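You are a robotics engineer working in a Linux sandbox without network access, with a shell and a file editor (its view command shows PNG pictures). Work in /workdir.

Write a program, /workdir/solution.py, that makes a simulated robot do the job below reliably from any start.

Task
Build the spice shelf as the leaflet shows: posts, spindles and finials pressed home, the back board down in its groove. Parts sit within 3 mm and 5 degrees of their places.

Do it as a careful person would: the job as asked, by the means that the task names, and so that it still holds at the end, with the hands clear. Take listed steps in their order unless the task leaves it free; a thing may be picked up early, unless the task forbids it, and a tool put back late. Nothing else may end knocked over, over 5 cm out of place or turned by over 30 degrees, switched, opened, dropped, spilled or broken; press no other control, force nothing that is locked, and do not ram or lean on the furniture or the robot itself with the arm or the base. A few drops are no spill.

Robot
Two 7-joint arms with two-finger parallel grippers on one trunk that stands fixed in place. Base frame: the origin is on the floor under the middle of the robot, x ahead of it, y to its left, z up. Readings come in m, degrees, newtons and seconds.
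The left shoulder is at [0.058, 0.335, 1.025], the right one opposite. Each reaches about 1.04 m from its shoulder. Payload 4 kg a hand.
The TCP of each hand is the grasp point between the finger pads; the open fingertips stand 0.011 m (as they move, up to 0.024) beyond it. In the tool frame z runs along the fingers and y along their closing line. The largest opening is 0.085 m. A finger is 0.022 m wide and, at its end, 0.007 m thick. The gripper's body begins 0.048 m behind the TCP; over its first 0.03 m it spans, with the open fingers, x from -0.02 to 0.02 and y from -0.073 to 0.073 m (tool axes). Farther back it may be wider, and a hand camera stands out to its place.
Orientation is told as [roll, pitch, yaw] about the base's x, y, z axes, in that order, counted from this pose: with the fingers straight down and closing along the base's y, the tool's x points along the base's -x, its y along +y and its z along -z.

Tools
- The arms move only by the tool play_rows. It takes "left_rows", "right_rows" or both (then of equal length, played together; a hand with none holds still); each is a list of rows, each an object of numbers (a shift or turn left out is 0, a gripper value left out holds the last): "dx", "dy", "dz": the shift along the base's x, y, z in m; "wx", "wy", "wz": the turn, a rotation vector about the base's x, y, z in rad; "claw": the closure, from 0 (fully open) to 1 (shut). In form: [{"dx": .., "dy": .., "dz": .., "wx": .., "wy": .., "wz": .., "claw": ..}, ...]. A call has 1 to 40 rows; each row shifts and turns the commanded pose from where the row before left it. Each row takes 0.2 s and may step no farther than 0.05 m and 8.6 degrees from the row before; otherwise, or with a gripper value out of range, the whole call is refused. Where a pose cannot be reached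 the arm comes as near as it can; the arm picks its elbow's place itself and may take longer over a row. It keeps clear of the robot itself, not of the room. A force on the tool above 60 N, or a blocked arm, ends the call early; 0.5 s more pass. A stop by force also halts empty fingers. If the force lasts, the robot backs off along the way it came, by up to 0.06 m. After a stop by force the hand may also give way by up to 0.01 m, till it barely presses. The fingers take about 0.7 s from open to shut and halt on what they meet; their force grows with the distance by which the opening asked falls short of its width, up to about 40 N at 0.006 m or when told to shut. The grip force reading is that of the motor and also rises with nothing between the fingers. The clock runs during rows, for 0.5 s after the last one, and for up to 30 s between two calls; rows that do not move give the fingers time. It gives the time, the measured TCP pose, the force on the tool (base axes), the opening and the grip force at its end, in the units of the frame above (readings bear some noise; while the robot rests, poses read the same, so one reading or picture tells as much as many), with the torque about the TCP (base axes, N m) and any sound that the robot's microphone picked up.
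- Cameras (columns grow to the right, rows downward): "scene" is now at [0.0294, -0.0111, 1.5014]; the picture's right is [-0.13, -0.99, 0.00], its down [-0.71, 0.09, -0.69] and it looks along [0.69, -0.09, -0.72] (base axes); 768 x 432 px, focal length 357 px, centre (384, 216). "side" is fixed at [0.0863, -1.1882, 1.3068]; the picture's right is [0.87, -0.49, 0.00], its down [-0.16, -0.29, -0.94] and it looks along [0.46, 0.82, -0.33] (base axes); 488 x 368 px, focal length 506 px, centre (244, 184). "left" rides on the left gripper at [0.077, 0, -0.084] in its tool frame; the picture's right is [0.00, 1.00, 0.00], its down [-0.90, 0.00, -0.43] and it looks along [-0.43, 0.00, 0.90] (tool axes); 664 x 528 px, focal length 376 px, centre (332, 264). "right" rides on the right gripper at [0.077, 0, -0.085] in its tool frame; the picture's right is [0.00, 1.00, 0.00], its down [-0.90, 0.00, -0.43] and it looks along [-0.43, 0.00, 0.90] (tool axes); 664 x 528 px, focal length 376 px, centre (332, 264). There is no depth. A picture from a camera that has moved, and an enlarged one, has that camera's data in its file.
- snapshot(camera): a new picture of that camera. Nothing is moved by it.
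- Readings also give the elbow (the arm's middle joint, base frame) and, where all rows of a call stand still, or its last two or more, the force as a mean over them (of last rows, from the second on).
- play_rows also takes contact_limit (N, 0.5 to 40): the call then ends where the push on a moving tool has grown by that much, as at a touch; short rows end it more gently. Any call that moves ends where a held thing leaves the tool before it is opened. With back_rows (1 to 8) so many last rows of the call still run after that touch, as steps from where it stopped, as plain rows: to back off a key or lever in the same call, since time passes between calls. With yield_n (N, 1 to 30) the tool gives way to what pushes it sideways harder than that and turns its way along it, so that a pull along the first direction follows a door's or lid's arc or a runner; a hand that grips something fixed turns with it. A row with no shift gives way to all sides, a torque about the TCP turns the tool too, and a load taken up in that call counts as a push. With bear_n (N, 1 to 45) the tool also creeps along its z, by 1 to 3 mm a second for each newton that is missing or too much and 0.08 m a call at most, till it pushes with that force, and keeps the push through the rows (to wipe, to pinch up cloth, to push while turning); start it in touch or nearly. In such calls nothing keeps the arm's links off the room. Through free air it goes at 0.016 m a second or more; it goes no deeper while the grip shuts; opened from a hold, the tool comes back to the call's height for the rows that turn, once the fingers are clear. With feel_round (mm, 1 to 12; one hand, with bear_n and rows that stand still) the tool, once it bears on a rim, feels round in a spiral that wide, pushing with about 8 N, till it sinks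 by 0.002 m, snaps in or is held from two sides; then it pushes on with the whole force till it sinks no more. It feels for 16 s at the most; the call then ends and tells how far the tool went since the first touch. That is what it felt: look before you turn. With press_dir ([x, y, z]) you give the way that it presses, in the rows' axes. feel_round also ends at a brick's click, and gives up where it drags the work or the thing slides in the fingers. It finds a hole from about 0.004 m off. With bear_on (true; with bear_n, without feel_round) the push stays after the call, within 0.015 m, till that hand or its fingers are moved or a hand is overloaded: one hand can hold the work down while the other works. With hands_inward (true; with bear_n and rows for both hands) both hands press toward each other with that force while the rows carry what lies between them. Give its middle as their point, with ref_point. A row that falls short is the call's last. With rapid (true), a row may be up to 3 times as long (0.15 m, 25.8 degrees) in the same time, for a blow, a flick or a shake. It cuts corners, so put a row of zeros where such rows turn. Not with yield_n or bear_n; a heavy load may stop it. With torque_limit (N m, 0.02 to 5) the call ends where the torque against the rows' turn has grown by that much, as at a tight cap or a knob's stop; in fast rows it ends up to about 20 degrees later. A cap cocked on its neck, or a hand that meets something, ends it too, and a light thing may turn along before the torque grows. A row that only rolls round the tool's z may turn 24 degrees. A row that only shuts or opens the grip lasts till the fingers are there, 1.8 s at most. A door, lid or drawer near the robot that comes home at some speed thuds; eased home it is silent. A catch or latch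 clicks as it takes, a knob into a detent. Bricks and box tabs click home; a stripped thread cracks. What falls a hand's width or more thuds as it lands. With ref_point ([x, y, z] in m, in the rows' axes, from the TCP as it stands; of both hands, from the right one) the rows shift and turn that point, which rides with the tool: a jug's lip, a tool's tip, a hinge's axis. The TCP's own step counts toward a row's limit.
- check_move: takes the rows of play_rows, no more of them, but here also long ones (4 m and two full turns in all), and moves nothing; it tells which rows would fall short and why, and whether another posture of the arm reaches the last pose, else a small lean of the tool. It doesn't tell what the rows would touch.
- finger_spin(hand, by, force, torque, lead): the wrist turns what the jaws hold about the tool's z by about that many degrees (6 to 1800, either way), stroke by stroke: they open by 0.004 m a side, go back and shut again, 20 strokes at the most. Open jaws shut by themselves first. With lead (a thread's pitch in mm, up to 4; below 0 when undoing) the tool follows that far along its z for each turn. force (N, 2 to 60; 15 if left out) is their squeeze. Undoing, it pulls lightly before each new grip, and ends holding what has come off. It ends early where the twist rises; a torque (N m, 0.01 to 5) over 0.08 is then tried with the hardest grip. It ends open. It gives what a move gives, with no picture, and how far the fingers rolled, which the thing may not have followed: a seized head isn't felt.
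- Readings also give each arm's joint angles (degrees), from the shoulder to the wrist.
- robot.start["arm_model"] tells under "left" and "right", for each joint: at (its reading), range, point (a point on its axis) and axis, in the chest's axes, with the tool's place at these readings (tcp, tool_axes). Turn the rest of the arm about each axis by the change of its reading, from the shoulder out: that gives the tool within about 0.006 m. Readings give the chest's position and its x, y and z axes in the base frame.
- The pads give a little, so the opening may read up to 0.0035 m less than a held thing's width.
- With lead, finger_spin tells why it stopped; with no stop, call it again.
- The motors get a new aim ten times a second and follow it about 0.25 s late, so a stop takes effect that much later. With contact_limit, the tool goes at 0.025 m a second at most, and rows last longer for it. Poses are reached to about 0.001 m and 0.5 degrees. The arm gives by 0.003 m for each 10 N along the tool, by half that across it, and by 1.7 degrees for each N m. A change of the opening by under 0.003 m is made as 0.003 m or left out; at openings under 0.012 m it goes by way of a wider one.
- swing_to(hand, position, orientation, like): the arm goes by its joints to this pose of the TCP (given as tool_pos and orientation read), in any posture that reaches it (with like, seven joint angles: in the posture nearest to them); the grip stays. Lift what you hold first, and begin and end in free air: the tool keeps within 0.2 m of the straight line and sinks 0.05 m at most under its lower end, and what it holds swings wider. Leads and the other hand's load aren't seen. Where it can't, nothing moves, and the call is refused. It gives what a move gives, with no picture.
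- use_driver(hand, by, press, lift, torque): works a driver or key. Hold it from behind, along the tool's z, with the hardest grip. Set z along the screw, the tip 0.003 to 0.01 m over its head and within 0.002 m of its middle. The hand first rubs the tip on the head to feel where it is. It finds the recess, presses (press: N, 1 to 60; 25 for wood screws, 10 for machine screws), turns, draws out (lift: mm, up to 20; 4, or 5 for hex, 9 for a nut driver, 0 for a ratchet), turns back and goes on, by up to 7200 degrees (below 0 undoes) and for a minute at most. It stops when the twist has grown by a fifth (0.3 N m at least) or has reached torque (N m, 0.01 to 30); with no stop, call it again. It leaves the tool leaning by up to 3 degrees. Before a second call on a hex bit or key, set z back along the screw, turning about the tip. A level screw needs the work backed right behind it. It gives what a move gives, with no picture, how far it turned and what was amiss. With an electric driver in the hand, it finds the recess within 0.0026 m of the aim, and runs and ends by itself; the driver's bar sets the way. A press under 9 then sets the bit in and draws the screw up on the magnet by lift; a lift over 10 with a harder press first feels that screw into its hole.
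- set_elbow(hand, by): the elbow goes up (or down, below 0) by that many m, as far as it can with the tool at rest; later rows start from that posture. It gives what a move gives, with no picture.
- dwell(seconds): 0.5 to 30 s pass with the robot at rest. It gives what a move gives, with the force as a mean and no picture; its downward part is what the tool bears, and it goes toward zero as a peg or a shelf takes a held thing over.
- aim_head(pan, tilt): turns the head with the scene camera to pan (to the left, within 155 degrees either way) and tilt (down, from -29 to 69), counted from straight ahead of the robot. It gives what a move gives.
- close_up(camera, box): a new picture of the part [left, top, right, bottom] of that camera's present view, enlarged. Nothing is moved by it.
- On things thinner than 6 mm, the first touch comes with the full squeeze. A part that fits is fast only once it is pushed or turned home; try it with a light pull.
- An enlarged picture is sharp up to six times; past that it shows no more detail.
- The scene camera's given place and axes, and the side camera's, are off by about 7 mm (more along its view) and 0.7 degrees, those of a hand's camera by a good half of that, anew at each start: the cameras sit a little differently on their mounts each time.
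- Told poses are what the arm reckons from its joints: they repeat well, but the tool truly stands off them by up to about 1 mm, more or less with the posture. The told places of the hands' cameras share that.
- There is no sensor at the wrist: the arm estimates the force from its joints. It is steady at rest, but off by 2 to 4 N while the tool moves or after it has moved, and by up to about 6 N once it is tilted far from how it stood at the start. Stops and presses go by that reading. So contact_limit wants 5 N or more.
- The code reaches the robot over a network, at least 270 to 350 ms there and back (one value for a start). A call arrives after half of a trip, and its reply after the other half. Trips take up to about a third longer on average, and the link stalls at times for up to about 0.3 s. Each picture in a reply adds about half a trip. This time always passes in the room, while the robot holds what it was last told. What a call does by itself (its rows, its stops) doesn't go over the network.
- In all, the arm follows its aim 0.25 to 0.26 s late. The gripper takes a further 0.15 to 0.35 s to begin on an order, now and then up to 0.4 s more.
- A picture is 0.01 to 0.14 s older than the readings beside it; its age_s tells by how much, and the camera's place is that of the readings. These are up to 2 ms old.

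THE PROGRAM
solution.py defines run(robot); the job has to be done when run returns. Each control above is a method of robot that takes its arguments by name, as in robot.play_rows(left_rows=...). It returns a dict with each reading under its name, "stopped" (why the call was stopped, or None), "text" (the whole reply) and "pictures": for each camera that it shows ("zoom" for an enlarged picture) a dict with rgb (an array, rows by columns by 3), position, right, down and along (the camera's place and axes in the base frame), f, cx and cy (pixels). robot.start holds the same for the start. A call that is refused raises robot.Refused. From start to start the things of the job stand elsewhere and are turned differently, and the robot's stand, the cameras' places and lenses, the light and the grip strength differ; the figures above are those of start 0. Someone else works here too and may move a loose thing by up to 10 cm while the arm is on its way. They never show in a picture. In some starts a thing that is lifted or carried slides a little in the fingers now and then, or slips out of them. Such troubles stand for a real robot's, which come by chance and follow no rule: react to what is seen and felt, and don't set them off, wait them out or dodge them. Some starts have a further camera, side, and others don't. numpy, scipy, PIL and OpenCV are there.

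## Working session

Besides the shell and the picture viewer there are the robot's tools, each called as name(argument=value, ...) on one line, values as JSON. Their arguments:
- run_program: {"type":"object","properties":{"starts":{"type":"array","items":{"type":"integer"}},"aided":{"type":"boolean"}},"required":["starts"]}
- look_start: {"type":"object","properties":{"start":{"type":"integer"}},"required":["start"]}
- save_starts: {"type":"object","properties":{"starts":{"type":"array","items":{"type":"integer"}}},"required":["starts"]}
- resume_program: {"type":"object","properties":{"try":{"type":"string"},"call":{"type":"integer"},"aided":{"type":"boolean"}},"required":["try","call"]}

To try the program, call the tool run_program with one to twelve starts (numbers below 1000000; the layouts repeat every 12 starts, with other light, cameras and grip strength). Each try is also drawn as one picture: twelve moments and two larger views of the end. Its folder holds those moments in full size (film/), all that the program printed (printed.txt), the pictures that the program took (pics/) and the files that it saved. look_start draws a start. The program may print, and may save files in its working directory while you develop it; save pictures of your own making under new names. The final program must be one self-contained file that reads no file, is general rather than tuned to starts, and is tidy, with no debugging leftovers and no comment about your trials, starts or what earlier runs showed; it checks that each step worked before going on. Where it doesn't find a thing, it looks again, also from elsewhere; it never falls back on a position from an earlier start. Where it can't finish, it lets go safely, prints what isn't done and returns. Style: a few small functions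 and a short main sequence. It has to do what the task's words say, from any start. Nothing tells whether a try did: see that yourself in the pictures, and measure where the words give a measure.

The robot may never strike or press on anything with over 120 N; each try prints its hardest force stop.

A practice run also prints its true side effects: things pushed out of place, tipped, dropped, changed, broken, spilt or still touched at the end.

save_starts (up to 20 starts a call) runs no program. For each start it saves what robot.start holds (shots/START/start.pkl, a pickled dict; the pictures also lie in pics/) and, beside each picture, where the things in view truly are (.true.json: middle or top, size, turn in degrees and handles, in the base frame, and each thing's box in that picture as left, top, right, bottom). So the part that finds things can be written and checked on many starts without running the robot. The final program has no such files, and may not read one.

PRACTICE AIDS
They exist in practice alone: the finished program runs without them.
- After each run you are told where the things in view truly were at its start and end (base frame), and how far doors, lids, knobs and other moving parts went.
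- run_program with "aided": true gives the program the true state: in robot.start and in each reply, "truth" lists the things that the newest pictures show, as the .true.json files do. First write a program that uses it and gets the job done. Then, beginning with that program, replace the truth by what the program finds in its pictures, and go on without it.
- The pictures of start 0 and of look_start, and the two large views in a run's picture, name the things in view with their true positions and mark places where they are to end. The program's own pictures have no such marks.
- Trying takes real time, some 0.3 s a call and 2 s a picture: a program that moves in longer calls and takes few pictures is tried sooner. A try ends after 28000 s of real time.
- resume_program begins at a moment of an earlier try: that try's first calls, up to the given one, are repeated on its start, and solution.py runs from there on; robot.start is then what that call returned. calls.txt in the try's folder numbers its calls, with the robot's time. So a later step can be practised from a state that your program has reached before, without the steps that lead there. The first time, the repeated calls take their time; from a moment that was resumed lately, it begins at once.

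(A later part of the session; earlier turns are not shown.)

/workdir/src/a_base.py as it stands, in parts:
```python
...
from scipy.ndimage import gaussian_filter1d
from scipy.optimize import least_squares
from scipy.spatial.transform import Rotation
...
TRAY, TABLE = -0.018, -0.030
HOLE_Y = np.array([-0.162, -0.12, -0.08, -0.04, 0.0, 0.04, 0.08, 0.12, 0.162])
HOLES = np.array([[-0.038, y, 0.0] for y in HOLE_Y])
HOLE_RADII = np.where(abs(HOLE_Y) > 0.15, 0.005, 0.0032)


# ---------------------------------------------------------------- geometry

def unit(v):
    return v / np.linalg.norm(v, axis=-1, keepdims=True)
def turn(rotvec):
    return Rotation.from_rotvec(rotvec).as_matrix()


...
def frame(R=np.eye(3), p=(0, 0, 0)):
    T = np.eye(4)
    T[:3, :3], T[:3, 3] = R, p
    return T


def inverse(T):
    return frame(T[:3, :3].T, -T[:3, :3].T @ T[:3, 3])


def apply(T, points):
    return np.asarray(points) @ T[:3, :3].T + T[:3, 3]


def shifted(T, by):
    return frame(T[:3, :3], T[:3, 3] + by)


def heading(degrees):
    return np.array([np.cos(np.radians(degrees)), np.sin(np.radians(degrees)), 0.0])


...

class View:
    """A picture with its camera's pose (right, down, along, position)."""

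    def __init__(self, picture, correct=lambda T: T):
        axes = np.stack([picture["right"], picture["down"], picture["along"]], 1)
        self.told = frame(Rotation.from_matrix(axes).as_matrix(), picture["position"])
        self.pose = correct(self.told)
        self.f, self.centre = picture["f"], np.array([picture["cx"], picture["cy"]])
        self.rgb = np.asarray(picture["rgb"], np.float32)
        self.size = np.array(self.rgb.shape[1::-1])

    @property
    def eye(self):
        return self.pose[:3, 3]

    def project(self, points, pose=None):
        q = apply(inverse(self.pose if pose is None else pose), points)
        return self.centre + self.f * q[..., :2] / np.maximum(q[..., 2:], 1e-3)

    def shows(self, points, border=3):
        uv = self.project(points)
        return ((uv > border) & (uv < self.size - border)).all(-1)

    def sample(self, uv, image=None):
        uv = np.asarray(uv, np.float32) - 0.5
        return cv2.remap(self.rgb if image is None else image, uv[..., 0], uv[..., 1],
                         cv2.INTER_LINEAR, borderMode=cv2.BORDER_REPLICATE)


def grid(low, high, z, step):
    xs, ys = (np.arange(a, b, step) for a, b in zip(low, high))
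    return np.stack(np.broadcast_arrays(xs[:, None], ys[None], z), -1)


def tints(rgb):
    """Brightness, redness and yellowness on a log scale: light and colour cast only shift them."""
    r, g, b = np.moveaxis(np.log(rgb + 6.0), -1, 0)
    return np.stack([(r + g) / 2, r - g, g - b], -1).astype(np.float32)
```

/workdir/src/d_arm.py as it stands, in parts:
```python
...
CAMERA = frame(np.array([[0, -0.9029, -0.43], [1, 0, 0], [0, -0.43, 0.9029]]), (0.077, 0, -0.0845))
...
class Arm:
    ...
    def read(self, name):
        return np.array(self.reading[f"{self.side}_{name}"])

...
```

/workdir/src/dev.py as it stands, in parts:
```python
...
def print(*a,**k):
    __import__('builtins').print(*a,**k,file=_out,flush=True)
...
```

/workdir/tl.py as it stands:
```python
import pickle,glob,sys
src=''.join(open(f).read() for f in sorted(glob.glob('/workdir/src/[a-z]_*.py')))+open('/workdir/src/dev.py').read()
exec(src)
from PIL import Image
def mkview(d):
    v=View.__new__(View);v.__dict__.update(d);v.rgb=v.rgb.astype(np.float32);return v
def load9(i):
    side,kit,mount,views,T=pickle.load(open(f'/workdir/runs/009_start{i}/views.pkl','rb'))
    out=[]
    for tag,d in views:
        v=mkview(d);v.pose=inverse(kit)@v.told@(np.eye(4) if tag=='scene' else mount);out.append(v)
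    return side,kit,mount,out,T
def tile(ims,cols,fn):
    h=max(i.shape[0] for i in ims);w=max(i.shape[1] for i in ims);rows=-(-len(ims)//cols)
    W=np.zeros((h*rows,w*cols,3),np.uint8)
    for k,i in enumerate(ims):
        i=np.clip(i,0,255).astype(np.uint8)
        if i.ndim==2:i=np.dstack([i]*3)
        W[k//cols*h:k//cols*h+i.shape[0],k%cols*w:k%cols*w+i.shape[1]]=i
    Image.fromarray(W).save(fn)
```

View /tmp/m1.png

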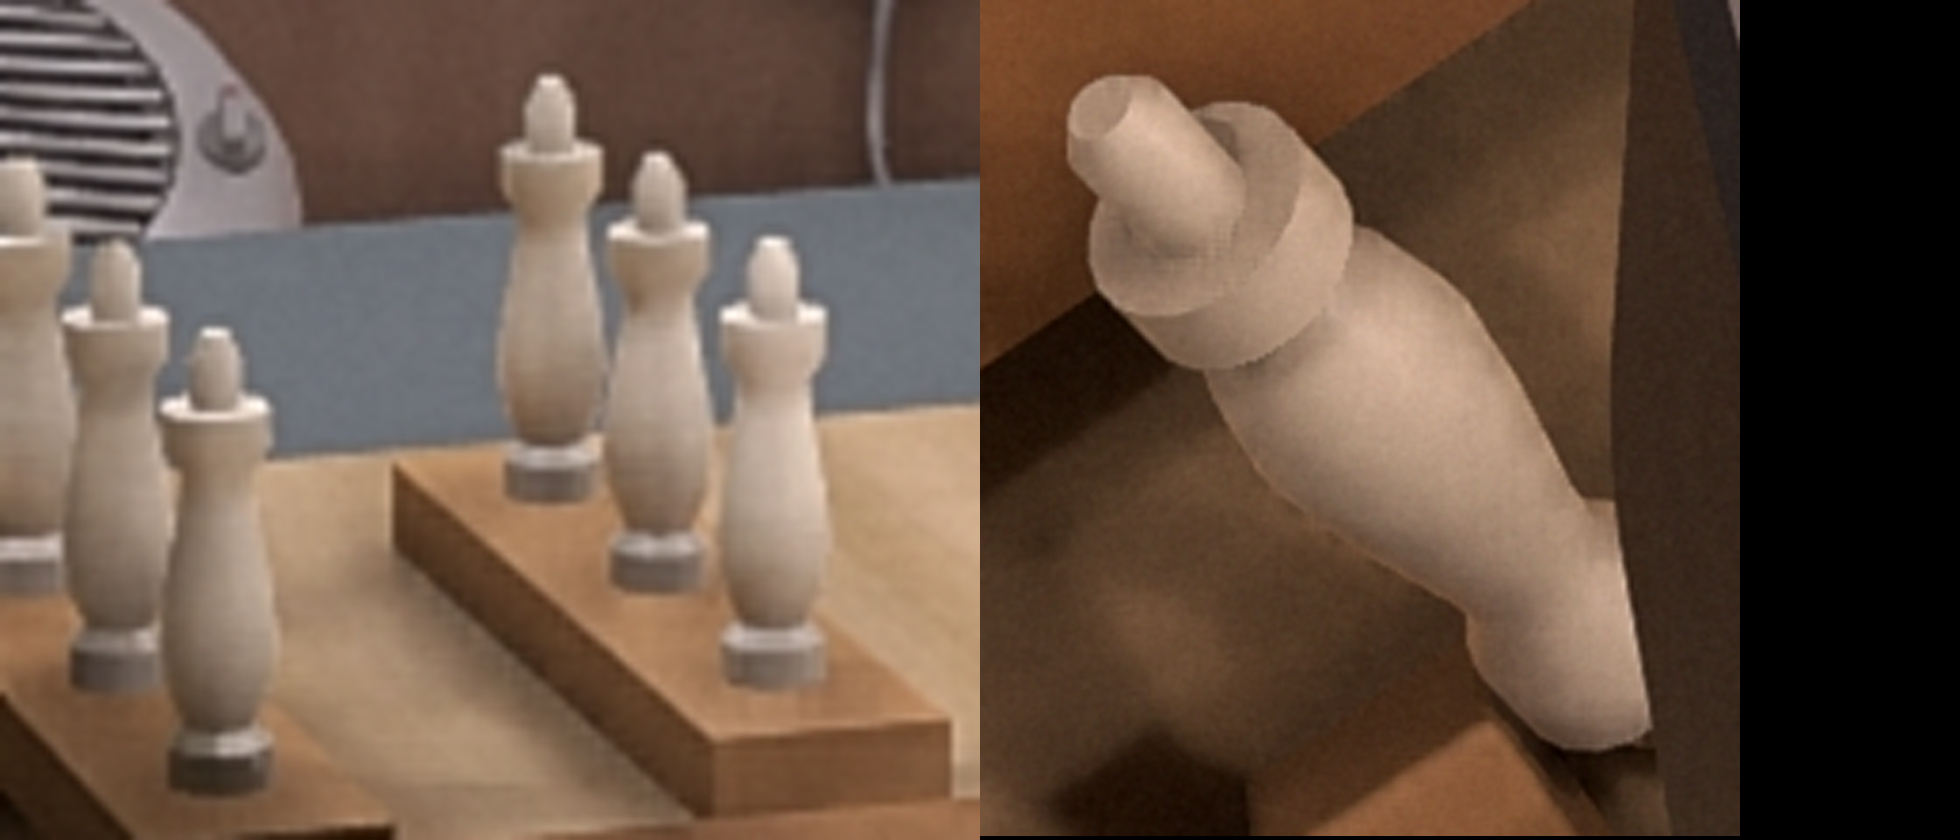

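```bash
cd /workdir && cat > src/c_parts.py <<'E'

# ---------------------------------------------------------------- the turned parts

class Kind:
    """A turned part. profile: (height, radius) in mm from its lower end; pin: how far that end
    goes into its hole; grips: heights at which it may be held; tint: its redness and
    yellowness (least, most) over those of the tray."""

    def __init__(self, name, profile, pin, grips, tint):
        self.name, self.pin, self.grips, self.tint = name, pin, grips, np.array(tint)
        height, radius = np.array(profile).T / 1e3
        self.length, self.radius = height[-1], radius.max()
        circle = np.array([heading(a) for a in range(0, 360, 15)])
        self.rings = radius[:, None, None] * circle + height[:, None, None] * Z

    def standing(self, point):
        return frame(p=point - self.pin * Z)

    def lying(self, point, azimuth):
        axis = heading(azimuth)
        return frame(np.stack([-Z, np.cross(Z, axis), axis], 1), point + self.radius * Z - axis * self.length / 2)

    def middle(self, pose):
        return apply(pose, Z * self.length / 2)


POST = Kind("post", [(0, 3.3), (1.8, 4.75), (9, 4.75), (9, 10), (17, 10), (20, 8), (31.5, 9.8), (43, 8), (46, 10),
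                     (54, 10), (54, 4), (73, 4), (76, 2.3)], 0.009, (0.04, 0.046, 0.032, 0.024, 0.052),
            [(0.08, 0.6), (-0.25, 0.3)])
SPINDLE = Kind("spindle", [(0, 1.7), (2, 3), (9, 3), (9, 6.5), (13, 6.5), (15, 4.6), (19, 6), (25, 6.8), (34, 5.9),
                           (45.5, 4.4), (49.5, 6.5), (54, 6.5), (54, 3), (60.5, 3), (63, 1.6)], 0.009, (0.03, 0.025),
               [(-0.17, -0.01), (-0.24, -0.06)])
FINIAL = Kind("finial", [(0, 8), (3, 8), (4, 7.2), (8.5, 9.3), (12.5, 10), (17.5, 8.7), (22, 5)], 0.0, (0.0125,),
              [(-0.2, 0.4), (0.3, 3.0)])


def covered(view, solids):
    """The pixels that a chain of convex solids covers: the window round them, and a mask of it."""
    uv = [view.project(points) for points in solids]
    every = np.concatenate(uv)
    low = np.clip(every.min(0) - 12, 0, view.size - 1).astype(int)
    high = np.clip(every.max(0) + 12, low + 1, view.size).astype(int)
    mask = np.zeros((high - low)[::-1], np.uint8)
    for corners in uv:
        corners = np.clip((corners - low - 0.5) * 16, -1e6, 1e6).astype(np.int32)
        cv2.fillConvexPoly(mask, cv2.convexHull(corners), 1, shift=4)
    return np.s_[low[1]:high[1], low[0]:high[0]], mask


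def outline(view, kind, pose):
    rings = apply(pose, kind.rings)
    return covered(view, np.concatenate([rings[:-1], rings[1:]], 1))


def evidence(view, kind):
    """For each pixel, from -1 to 1, whether it has the part's colour; 0 where that tells nothing."""
    tint = tints(cv2.GaussianBlur(view.rgb, (0, 0), 1.0))[..., 1:] - view.tray_tint
    inside = np.minimum(tint - kind.tint[:, 0], kind.tint[:, 1] - tint).min(-1)
    votes = np.clip(inside / 0.04, -1, 1).astype(np.float32)
    if kind is FINIAL:
        votes = cv2.morphologyEx(votes, cv2.MORPH_CLOSE, np.ones((int(view.f / 75) | 1,) * 2, np.uint8))
    window, mask = covered(view, view.hidden + ([SHELF_CORNERS, RAIL_CORNERS] if kind is POST else []))
    votes[window][mask > 0] = 0
    return votes


def agreement(view, votes, kind, pose):
    window, mask = outline(view, kind, pose)
    return float((votes[window] * mask).sum())


def quality(view, votes, kind, pose):
    """Near 1 where the part's colour fills its outline and ends there."""
    window, mask = outline(view, kind, pose)
    band = cv2.dilate(mask, np.ones((int(np.sqrt(mask.sum()) / 4) | 1,) * 2, np.uint8)) > mask
    if not band.any():
        return -1.0
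    return votes[window][mask > 0].mean() - np.maximum(votes[window][band], 0).mean()


def nudged(kind, pose, dx, dy, spin=0.0):
    middle = kind.middle(pose)
    return frame(p=middle + (dx, dy, 0)) @ frame(turn(spin * Z)) @ shifted(pose, -middle)


def refine(view, votes, kind, pose):
    """Slides and turns a part on its floor till its outline fits best."""
    steps = np.diag([0.002, 0.002, 0.003 / kind.length])
    for size in (1, 0.4):
        fit = minimize(lambda v: -agreement(view, votes, kind, nudged(kind, pose, *v)), np.zeros(3), method="Nelder-Mead",
                       options={"initial_simplex": np.r_[np.zeros((1, 3)), steps * size], "xatol": 1e-3, "fatol": 0.5,
                                "maxfev": 90})
        pose = nudged(kind, pose, *fit.x)
    return -fit.fun, pose


def resting(view, pixel, kind):
    """The ways in which a part can stand or lie so that a pixel shows its middle."""
    ray = view.pose[:3, :3] @ np.r_[(pixel - view.centre) / view.f, 1]

    def foot(rise):
        for level in (0.0, -0.006, TRAY, TABLE):
            point = view.eye + ray * (level + rise - view.eye[2]) / ray[2] - rise * Z
            if floor_under(point) >= level:
                break
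        return point

    return [[kind.standing(foot(kind.length / 2 - kind.pin))],
            [kind.lying(foot(kind.radius), azimuth) for azimuth in range(0, 360, 15)]]


def detect(view, kind):
    """The poses of all the parts of a kind that a picture shows."""
    votes, found = evidence(view, kind), []
    radius = view.f * kind.radius / (view.eye[2] - TRAY)
    blobs = cv2.GaussianBlur(np.maximum(votes, 0), (0, 0), radius)
    for _ in range(12):
        row, column = np.unravel_index(blobs.argmax(), blobs.shape)
        if blobs[row, column] < 0.22:
            break
        seeds = [sorted(poses, key=lambda T: -agreement(view, votes, kind, T))[0]
                 for poses in resting(view, np.array([column, row]) + 0.5, kind)]
        seeds += [nudged(kind, seeds[1], 0, 0, spin) for spin in np.radians([180] if kind.pin else [90, 180, 270])]
        _, pose = max((refine(view, votes, kind, seed) for seed in seeds), key=lambda fit: fit[0])
        cv2.circle(blobs, (int(column), int(row)), int(3 * radius), 0, -1)
        view.scores.append((kind.name, quality(view, votes, kind, pose), pose))
        if quality(view, votes, kind, pose) > 0.5:
            found.append(pose)
            window, mask = outline(view, kind, pose)
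            votes[window][mask > 0] = blobs[window][mask > 0] = -0.1
    return found
E
python3 - <<'E'
s=open('/workdir/src/a_base.py').read()
s=s.replace("import least_squares","import least_squares, minimize")
s=s.replace('''HOLE_RADII = np.where(abs(HOLE_Y) > 0.15, 0.005, 0.0032)
''','''HOLE_RADII = np.where(abs(HOLE_Y) > 0.15, 0.005, 0.0032)
# What is fixed, as boxes: x from, x to, y from, y to, top.
FIXTURES = np.array(
    [(-0.055, 0.055, -0.18, 0.18, 0), (-0.145, 0.145, -0.42, 0.42, TRAY), (-1, 1, -1, 1, TABLE),
     (0.02, 0.05, -0.36, -0.24, -0.006), (-0.055, -0.025, 0.21, 0.392, -0.006), (0.02, 0.05, 0.233, 0.369, -0.006)])
''')
s=s.replace('''class View:''','''def corners(x0, x1, y0, y1, z0, z1):
    return np.array(list(itertools.product((x0, x1), (y0, y1), (z0, z1))))


def floor_under(point):
    x0, x1, y0, y1, top = FIXTURES.T
    return top[(x0 < point[0]) & (point[0] < x1) & (y0 < point[1]) & (point[1] < y1)].max(initial=TABLE)


SHELF_CORNERS = corners(-0.057, 0.057, -0.182, 0.182, TRAY, 0)
RAIL_CORNERS = corners(-0.122, -0.098, -0.178, 0.178, -0.008, 0.006)


class View:''')
open('/workdir/src/a_base.py','w').write(s)
E
cat >> tl.py <<'E'
def hand_boxes(w):
    h=w/2;tip=np.interp(w,[0,.02,.04,.06,.085],[.024,.0235,.0218,.0182,.011]);B=[]
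    for s in (1,-1):
        B+=[corners(-.012,.012,s*(h-.001),s*(h+.014),tip-.0375,tip+.001),corners(-.015,.015,s*(h-.001),s*(h+.028),tip-.062,tip-.036),corners(-.021,.021,s*.005,s*max(.056,h+.032),-.075,tip-.052)]
    return B+[corners(-.02,.02,-.04,.04,-.075,-.046)]
def prep(v,mount,w=.085,tint=None):
    tool=v.pose@inverse(CAMERA@mount);v.hidden=[apply(tool,b) for b in hand_boxes(w)];v.tray_tint=tint;v.scores=[]
def traytint(v):
    P=np.concatenate([grid((-.095,-.15),(-.07,.15),TRAY,.003),grid((-.143,-.15),(-.128,.15),TRAY,.003)])
    return np.median(v.sample(v.project(P),tints(v.rgb))[v.shows(P)],0)[1:]
def draw(v,kind,T,im,col):
    w,m=outline(v,kind,T);e=(cv2.dilate(m,np.ones((3,3),np.uint8))>m);im[w][e]=col
E
cat > /tmp/t.py <<'E'
exec(open('/workdir/tl.py').read())
ims=[]
for i in range(12):
    side,kit,mount,V,T=load9(i);tt=traytint(V[2])
    tr={k:[apply(inverse(kit),t['centre']) for t in T[0]+T[-1] if k in t['name']] for k in('post','finial','spindle')}
    print('--',i,tt)
    for j,v in enumerate(V[5:]):
        prep(v,mount,tint=tt);im=v.rgb.copy();t0=time.time()
        for k in (POST,FINIAL,SPINDLE):
            for P in detect(v,k): draw(v,k,P,im,(0,255,0))
        s=''
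        for n,q,P in v.scores:
            k={'post':POST,'finial':FINIAL,'spindle':SPINDLE}[n];m=k.middle(P);d=min([np.linalg.norm((m-t)[:2]) for t in tr[n]]+[.999])
            if q>.2 or d<.01: s+=' %s%s %.2f(%.1f)'%(n[0],'S' if P[2,2]>.9 else 'L',q,d*1000)
        print(j,'%.1fs'%(time.time()-t0),s)
        if j==1: ims.append(im)
tile(ims,4,'/tmp/m1.png')
E
python3 /tmp/t.py
```

```text
-- 0 [0.262  0.2846]
0 3.5s  pS 0.25(7.1) pL 0.21(381.5) pL 0.29(86.2) pL -0.07(9.3) fS 0.80(0.5) fS 0.67(0.9) sL 0.38(500.2) sL 0.25(310.9) sL 0.36(498.5) sL 0.27(462.3) sL 0.22(466.6) sL 0.26(462.5) sL 0.27(228.1) sL 0.37(498.5) sL 0.30(462.0)
1 4.0s  pL 0.87(0.8) pL 0.77(1.0) pL -0.10(1.0) pL 0.27(80.8) pL 0.27(80.7) pL 0.27(80.8) fS 0.77(0.5)
2 4.4s  pL 0.90(0.6) pL 0.79(0.5) pL 0.34(78.3) pL 0.41(215.3) pL -0.10(0.5) pL 0.26(51.5) pS 0.27(54.9) pL 0.26(79.0) pL 0.27(115.1) pL -0.10(0.6) fS 0.82(0.2)
-- 1 [0.2086 0.2104]
0 3.4s  pL 0.51(0.8) pL 0.27(389.1) pL 0.20(374.7) fS 0.87(0.7) fS 0.81(0.9) fL 0.24(83.4) sL 0.31(501.3) sL 0.28(464.4) sL 0.28(497.7) sL 0.24(464.7) sL 0.31(464.3) sL 0.27(498.0) sL 0.26(464.9)
1 2.3s  pL 0.84(0.6) pL 0.88(1.2) pL -0.10(0.6) pL -0.10(1.2) pL -0.10(0.6) fS 0.82(1.0) fS 0.72(0.7)
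2 2.2s  pL 0.93(0.7) pL 0.83(0.5) pL -0.10(0.7) pL -0.10(0.5) pL 0.34(115.4) pL 0.25(91.8) pL -0.10(0.5) pL 0.29(134.2) pL 0.24(81.5) fS 0.86(0.8) sL 0.44(406.3) sL 0.45(405.1)
-- 2 [0.2346 0.2946]
0 3.5s  pL 0.78(0.7) pL 0.22(363.1) pL -0.11(0.7) pL -0.11(0.7) fS 0.78(0.5) fL 0.46(425.8) sL 0.29(497.4) sL 0.37(461.4) sL 0.29(497.4) sL 0.35(461.9) sL 0.37(461.3) sL 0.28(497.1) sL 0.35(461.5)
1 2.0s  pL 0.90(1.0) pL 0.72(0.9) pL -0.10(0.8) pL -0.10(0.7) pL -0.10(0.9) pL -0.10(0.9) fS 0.83(0.6) fL 0.40(2.5)
2 3.9s  pL 0.75(0.8) pL 0.67(0.9) pL -0.10(0.9)
-- 3 [0.2861 0.3037]
0 3.5s  pL 0.59(0.4) pL 0.31(391.0) fS 0.87(0.6) fS 0.82(0.3) fL 0.29(174.1) fL 0.33(405.0) sL 0.28(495.0) sL 0.38(465.1) sL 0.34(468.1) sL 0.39(465.0) sL 0.21(230.6) sL 0.38(464.4) sL 0.26(495.2)
1 2.4s  pL 0.83(1.2) pL 0.78(0.6) pL 0.29(54.9) pL 0.29(55.1) pL 0.29(55.0) fS 0.82(0.7) fS 0.87(0.2) sL 0.56(448.7) sL 0.47(399.6) sL 0.51(400.5)
2 4.3s  pL 0.84(0.6) pL 0.72(1.3) pL 0.40(53.9) pL 0.29(68.1) pL 0.33(66.0) pL 0.38(53.8) pL 0.42(50.4) pL 0.40(53.9) fS 0.90(0.1)
-- 4 [0.2496 0.3134]
0 3.4s  pS 0.25(388.6) fS 0.87(1.3) fS 0.68(0.9) fL 0.25(336.5) sL 0.33(395.2) sL 0.27(464.3) sL 0.22(416.0) sL 0.22(467.7) sL 0.43(228.5) sL 0.28(464.1) sL 0.42(227.6) sL 0.34(394.9)
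1 1.9s  pL 0.77(0.7) pL 0.79(7.6) pL 0.34(87.3) pL -0.12(6.5) pL -0.11(0.4) pL 0.26(99.8) pL 0.33(87.9) fS 0.84(0.9)
2 2.5s  pL 0.77(0.9) pL 0.82(1.6) pL 0.49(85.6) pL 0.44(86.6) pL 0.49(85.6) pL -0.13(0.5) pL -0.10(6.5) pL -0.13(7.2) pL 0.25(103.5) pL -0.10(1.6) pL 0.49(85.6) fS 0.40(1.4) sL 0.48(473.9)
-- 5 [0.2694 0.3334]
0 3.2s  fS 0.84(1.4) fS 0.84(1.8) sL 0.30(462.0) sL 0.45(322.7) sL 0.28(472.8) sL 0.31(461.8) sL 0.46(319.4) sL 0.21(495.3) sL 0.43(339.1) sL 0.45(322.6) sL 0.45(319.7)
1 3.9s  pL 0.35(160.9) pL 0.77(1.4) pL 0.65(1.8) pL -0.10(1.4) pL -0.10(1.8) pL -0.10(6.4) fS 0.85(2.5) fS 0.85(2.1)
2 4.4s  pL 0.44(153.4) pL 0.50(152.5) pL 0.81(1.4) pL 0.71(1.4) pL 0.39(153.1) pL -0.10(1.4) pL 0.22(79.6) pL -0.10(4.3) pL 0.50(152.6) pL -0.10(1.4) fS 0.60(2.4) sS 0.40(582.0) sS 0.39(582.0) sS 0.39(582.5)
-- 6 [0.2377 0.3219]
0 3.2s  pL 0.32(363.6) pL 0.24(59.7) fS 0.73(0.5) fS 0.68(0.8) fL 0.23(182.8) sL 0.38(498.6) sL 0.37(498.4) sL 0.28(460.2) sL 0.24(463.8) sL 0.27(459.2) sL 0.40(498.3) sL 0.34(497.5)
1 1.1s  pL 0.68(1.5) pL 0.68(0.1) pL -0.10(0.2) fS 0.72(0.9) fL 0.45(3.0)
2 2.4s  pL 0.72(0.9) pL 0.70(0.6) pL -0.11(6.2) pL -0.11(0.9) sL 0.65(488.9) sL 0.46(436.1) sS 0.32(518.8) sL 0.47(436.2) sL 0.49(429.5)
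-- 7 [0.2332 0.2667]
0 3.1s  fS 0.77(0.0) fS 0.77(1.3) sL 0.23(499.0) sL 0.33(462.7) sL 0.21(496.8) sL 0.54(315.9) sL 0.35(470.1) sL 0.32(463.1) sL 0.24(499.7) sL 0.22(496.9) sS 0.42(468.7) sL 0.22(468.5)
1 3.2s  pL 0.80(0.8) pL 0.69(0.8) pL -0.10(0.8) pL -0.10(0.8) pL -0.10(0.8) fS 0.76(0.1) fS 0.77(0.6)
2 4.0s  pL 0.86(1.0) pL 0.72(0.8) pL 0.34(81.3) pL -0.10(1.1) pL -0.10(1.0) pL 0.34(81.3) pL -0.10(0.8) pL -0.10(5.7)
-- 8 [0.2205 0.2896]
0 3.6s  pL 0.40(5.4) pL 0.23(477.2) fS 0.83(0.8) fS 0.77(0.1) fL 0.34(128.7) fS 0.21(126.9) sL 0.22(461.7) sL 0.22(495.7) sL 0.24(461.0) sL 0.22(496.1)
1 4.6s  pL 0.87(0.0) pL 0.87(0.9) pL 0.44(56.4) pL -0.10(1.0) pL 0.41(57.3) pL -0.10(0.1) pL 0.42(56.9) pL -0.10(0.1) pL 0.41(57.1) pL 0.46(52.6) fS 0.81(0.4) fL 0.48(1.8) sL 0.27(426.0) sL 0.39(449.3) sL 0.23(424.6)
2 4.5s  pL 0.91(0.6) pL 0.91(0.4) pL 0.47(53.3) pL 0.45(53.7) pL 0.45(53.2) pL -0.10(0.4) pL -0.10(0.6) pL 0.47(53.3) fS 0.82(0.3)
-- 9 [0.2547 0.2436]
0 3.4s  pL 0.28(370.6) pL 0.28(370.8) fS 0.83(2.0) fS 0.59(2.2) sL 0.26(500.0) sL 0.27(499.5) sL 0.26(462.8) sL 0.20(232.1) sL 0.21(466.1) sL 0.27(462.4) sL 0.28(500.1)
1 1.7s  pL 0.80(1.4) pL 0.83(2.0) pL 0.25(35.8) pL 0.31(29.9) pL -0.10(2.1) pL 0.35(29.2) pL -0.10(2.1) fS 0.73(0.3)
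2 2.3s  pL 0.76(1.9) pL 0.78(2.0) pL 0.24(29.7) pL 0.26(30.8) pL 0.30(27.2) pL -0.11(2.1) pL 0.31(27.3) fS 0.77(1.1) sL 0.34(412.1) sL 0.34(412.0) sL 0.33(412.1)
-- 10 [0.299  0.3007]
0 3.9s  pL 0.66(1.9) pL -0.16(2.1) pL 0.22(77.1) pL 0.25(76.3) fS 0.85(1.9) fS 0.78(1.8) fL 0.39(185.7) sL 0.33(465.7) sL 0.27(493.2) sL 0.34(470.0) sL 0.28(493.2) sL 0.50(234.2) sL 0.34(465.8) sL 0.25(494.9) sL 0.41(238.7) sL 0.37(243.5) sL 0.33(465.9)
1 1.8s  pL 0.81(0.7) pL 0.74(1.5) pL -0.10(1.5) fS 0.75(0.5) fS 0.84(1.1)
2 2.1s  pL 0.80(0.7) pL 0.76(1.6) pL -0.10(1.6) pL 0.23(103.5) sL 0.35(394.1) sL 0.36(394.1) sL 0.35(394.3)
-- 11 [0.2445 0.2955]
0 3.4s  fS 0.83(1.1) fS 0.80(0.9) fL 0.34(159.0) sL 0.29(463.3) sL 0.25(466.5) sL 0.22(496.5) sS 0.23(416.1) sL 0.28(463.8) sL 0.34(224.7) sL 0.29(463.3) sL 0.23(495.5) sL 0.34(224.7)
1 2.0s  pL 0.89(0.2) pL 0.84(1.2) pL -0.10(0.2) pL -0.10(1.2) pL 0.21(69.9) fS 0.82(0.9) fS 0.85(0.9)
2 4.1s  pL 0.71(13.0) pL 0.81(0.8) pL 0.30(87.5) pL 0.35(71.2) pL 0.37(71.9) pS 0.27(52.8) pL 0.34(71.2) pS 0.25(51.9) pS 0.26(53.0) pL 0.23(93.9) pL 0.35(71.1)
```

View /tmp/m1.png

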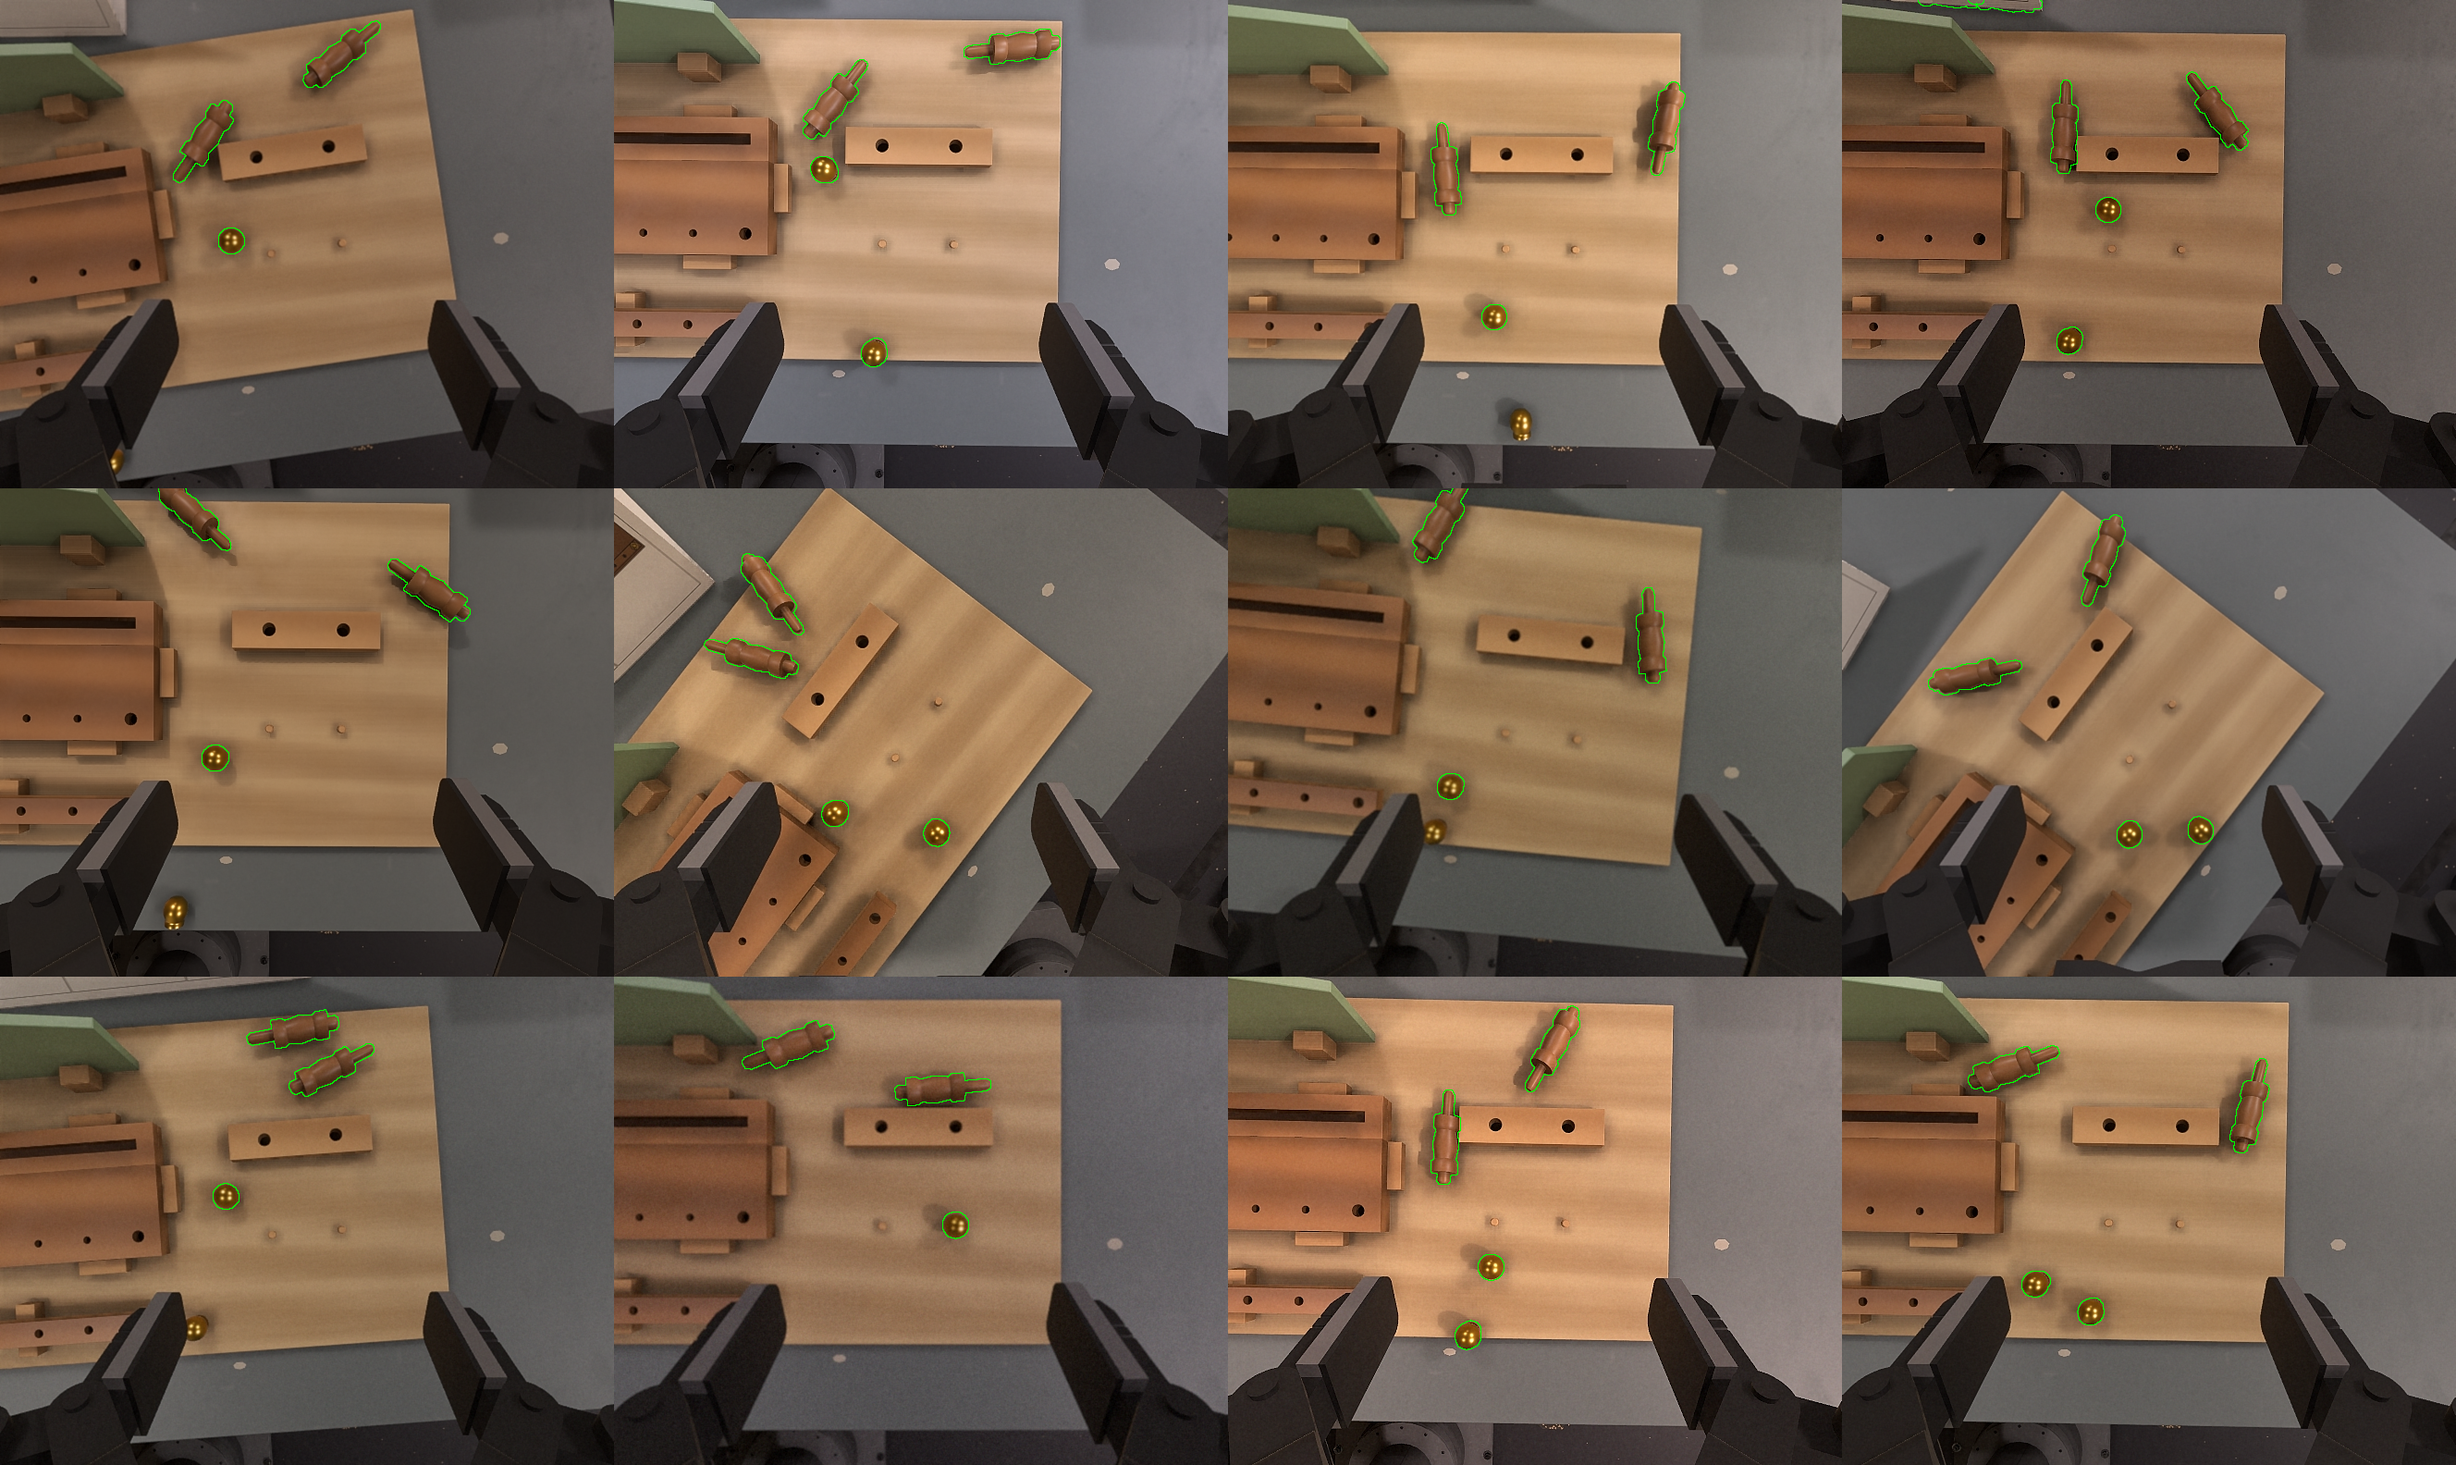

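```bash
cd /workdir && cat > /tmp/t.py <<'E'
exec(open('/workdir/tl.py').read())
ims=[]
for i,j,k in ((0,5,FINIAL),(2,6,FINIAL),(4,5,FINIAL),(9,5,FINIAL),(11,7,POST)):
    side,kit,mount,V,T=load9(i);tt=traytint(V[2])
    tr=[apply(inverse(kit),t['centre']) for t in T[0]+T[-1] if k.name in t['name']]
    c=min(tr,key=lambda p:p[0]) if k is FINIAL else max(tr,key=lambda p:p[1]);print(c)
    v=V[j];prep(v,mount,tint=tt);ev=evidence(v,k);detect(v,k)
    n,q,P=min(v.scores,key=lambda s:np.linalg.norm(k.middle(s[2])-c));im=v.rgb.copy();draw(v,k,P,im,(0,255,0))
    uv=v.project(c);h=25 if k is FINIAL else 80
    for a in (v.rgb,im,128+ev*120): ims.append(cv2.resize(cv2.getRectSubPix(a.astype(np.float32),(2*h,2*h),tuple(map(float,uv))),(300,300),interpolation=cv2.INTER_CUBIC))
tile([ims[3*c+r] for r in range(3) for c in range(5)],5,'/tmp/m1.png')
E
python3 /tmp/t.py
```

```text
[-0.2042 -0.1069 -0.0195]
[-0.1978 -0.2849 -0.0205]
[-0.2018 -0.1894 -0.0204]
[-0.1928  0.0118 -0.0201]
[ 0.0825 -0.1919 -0.0088]
```

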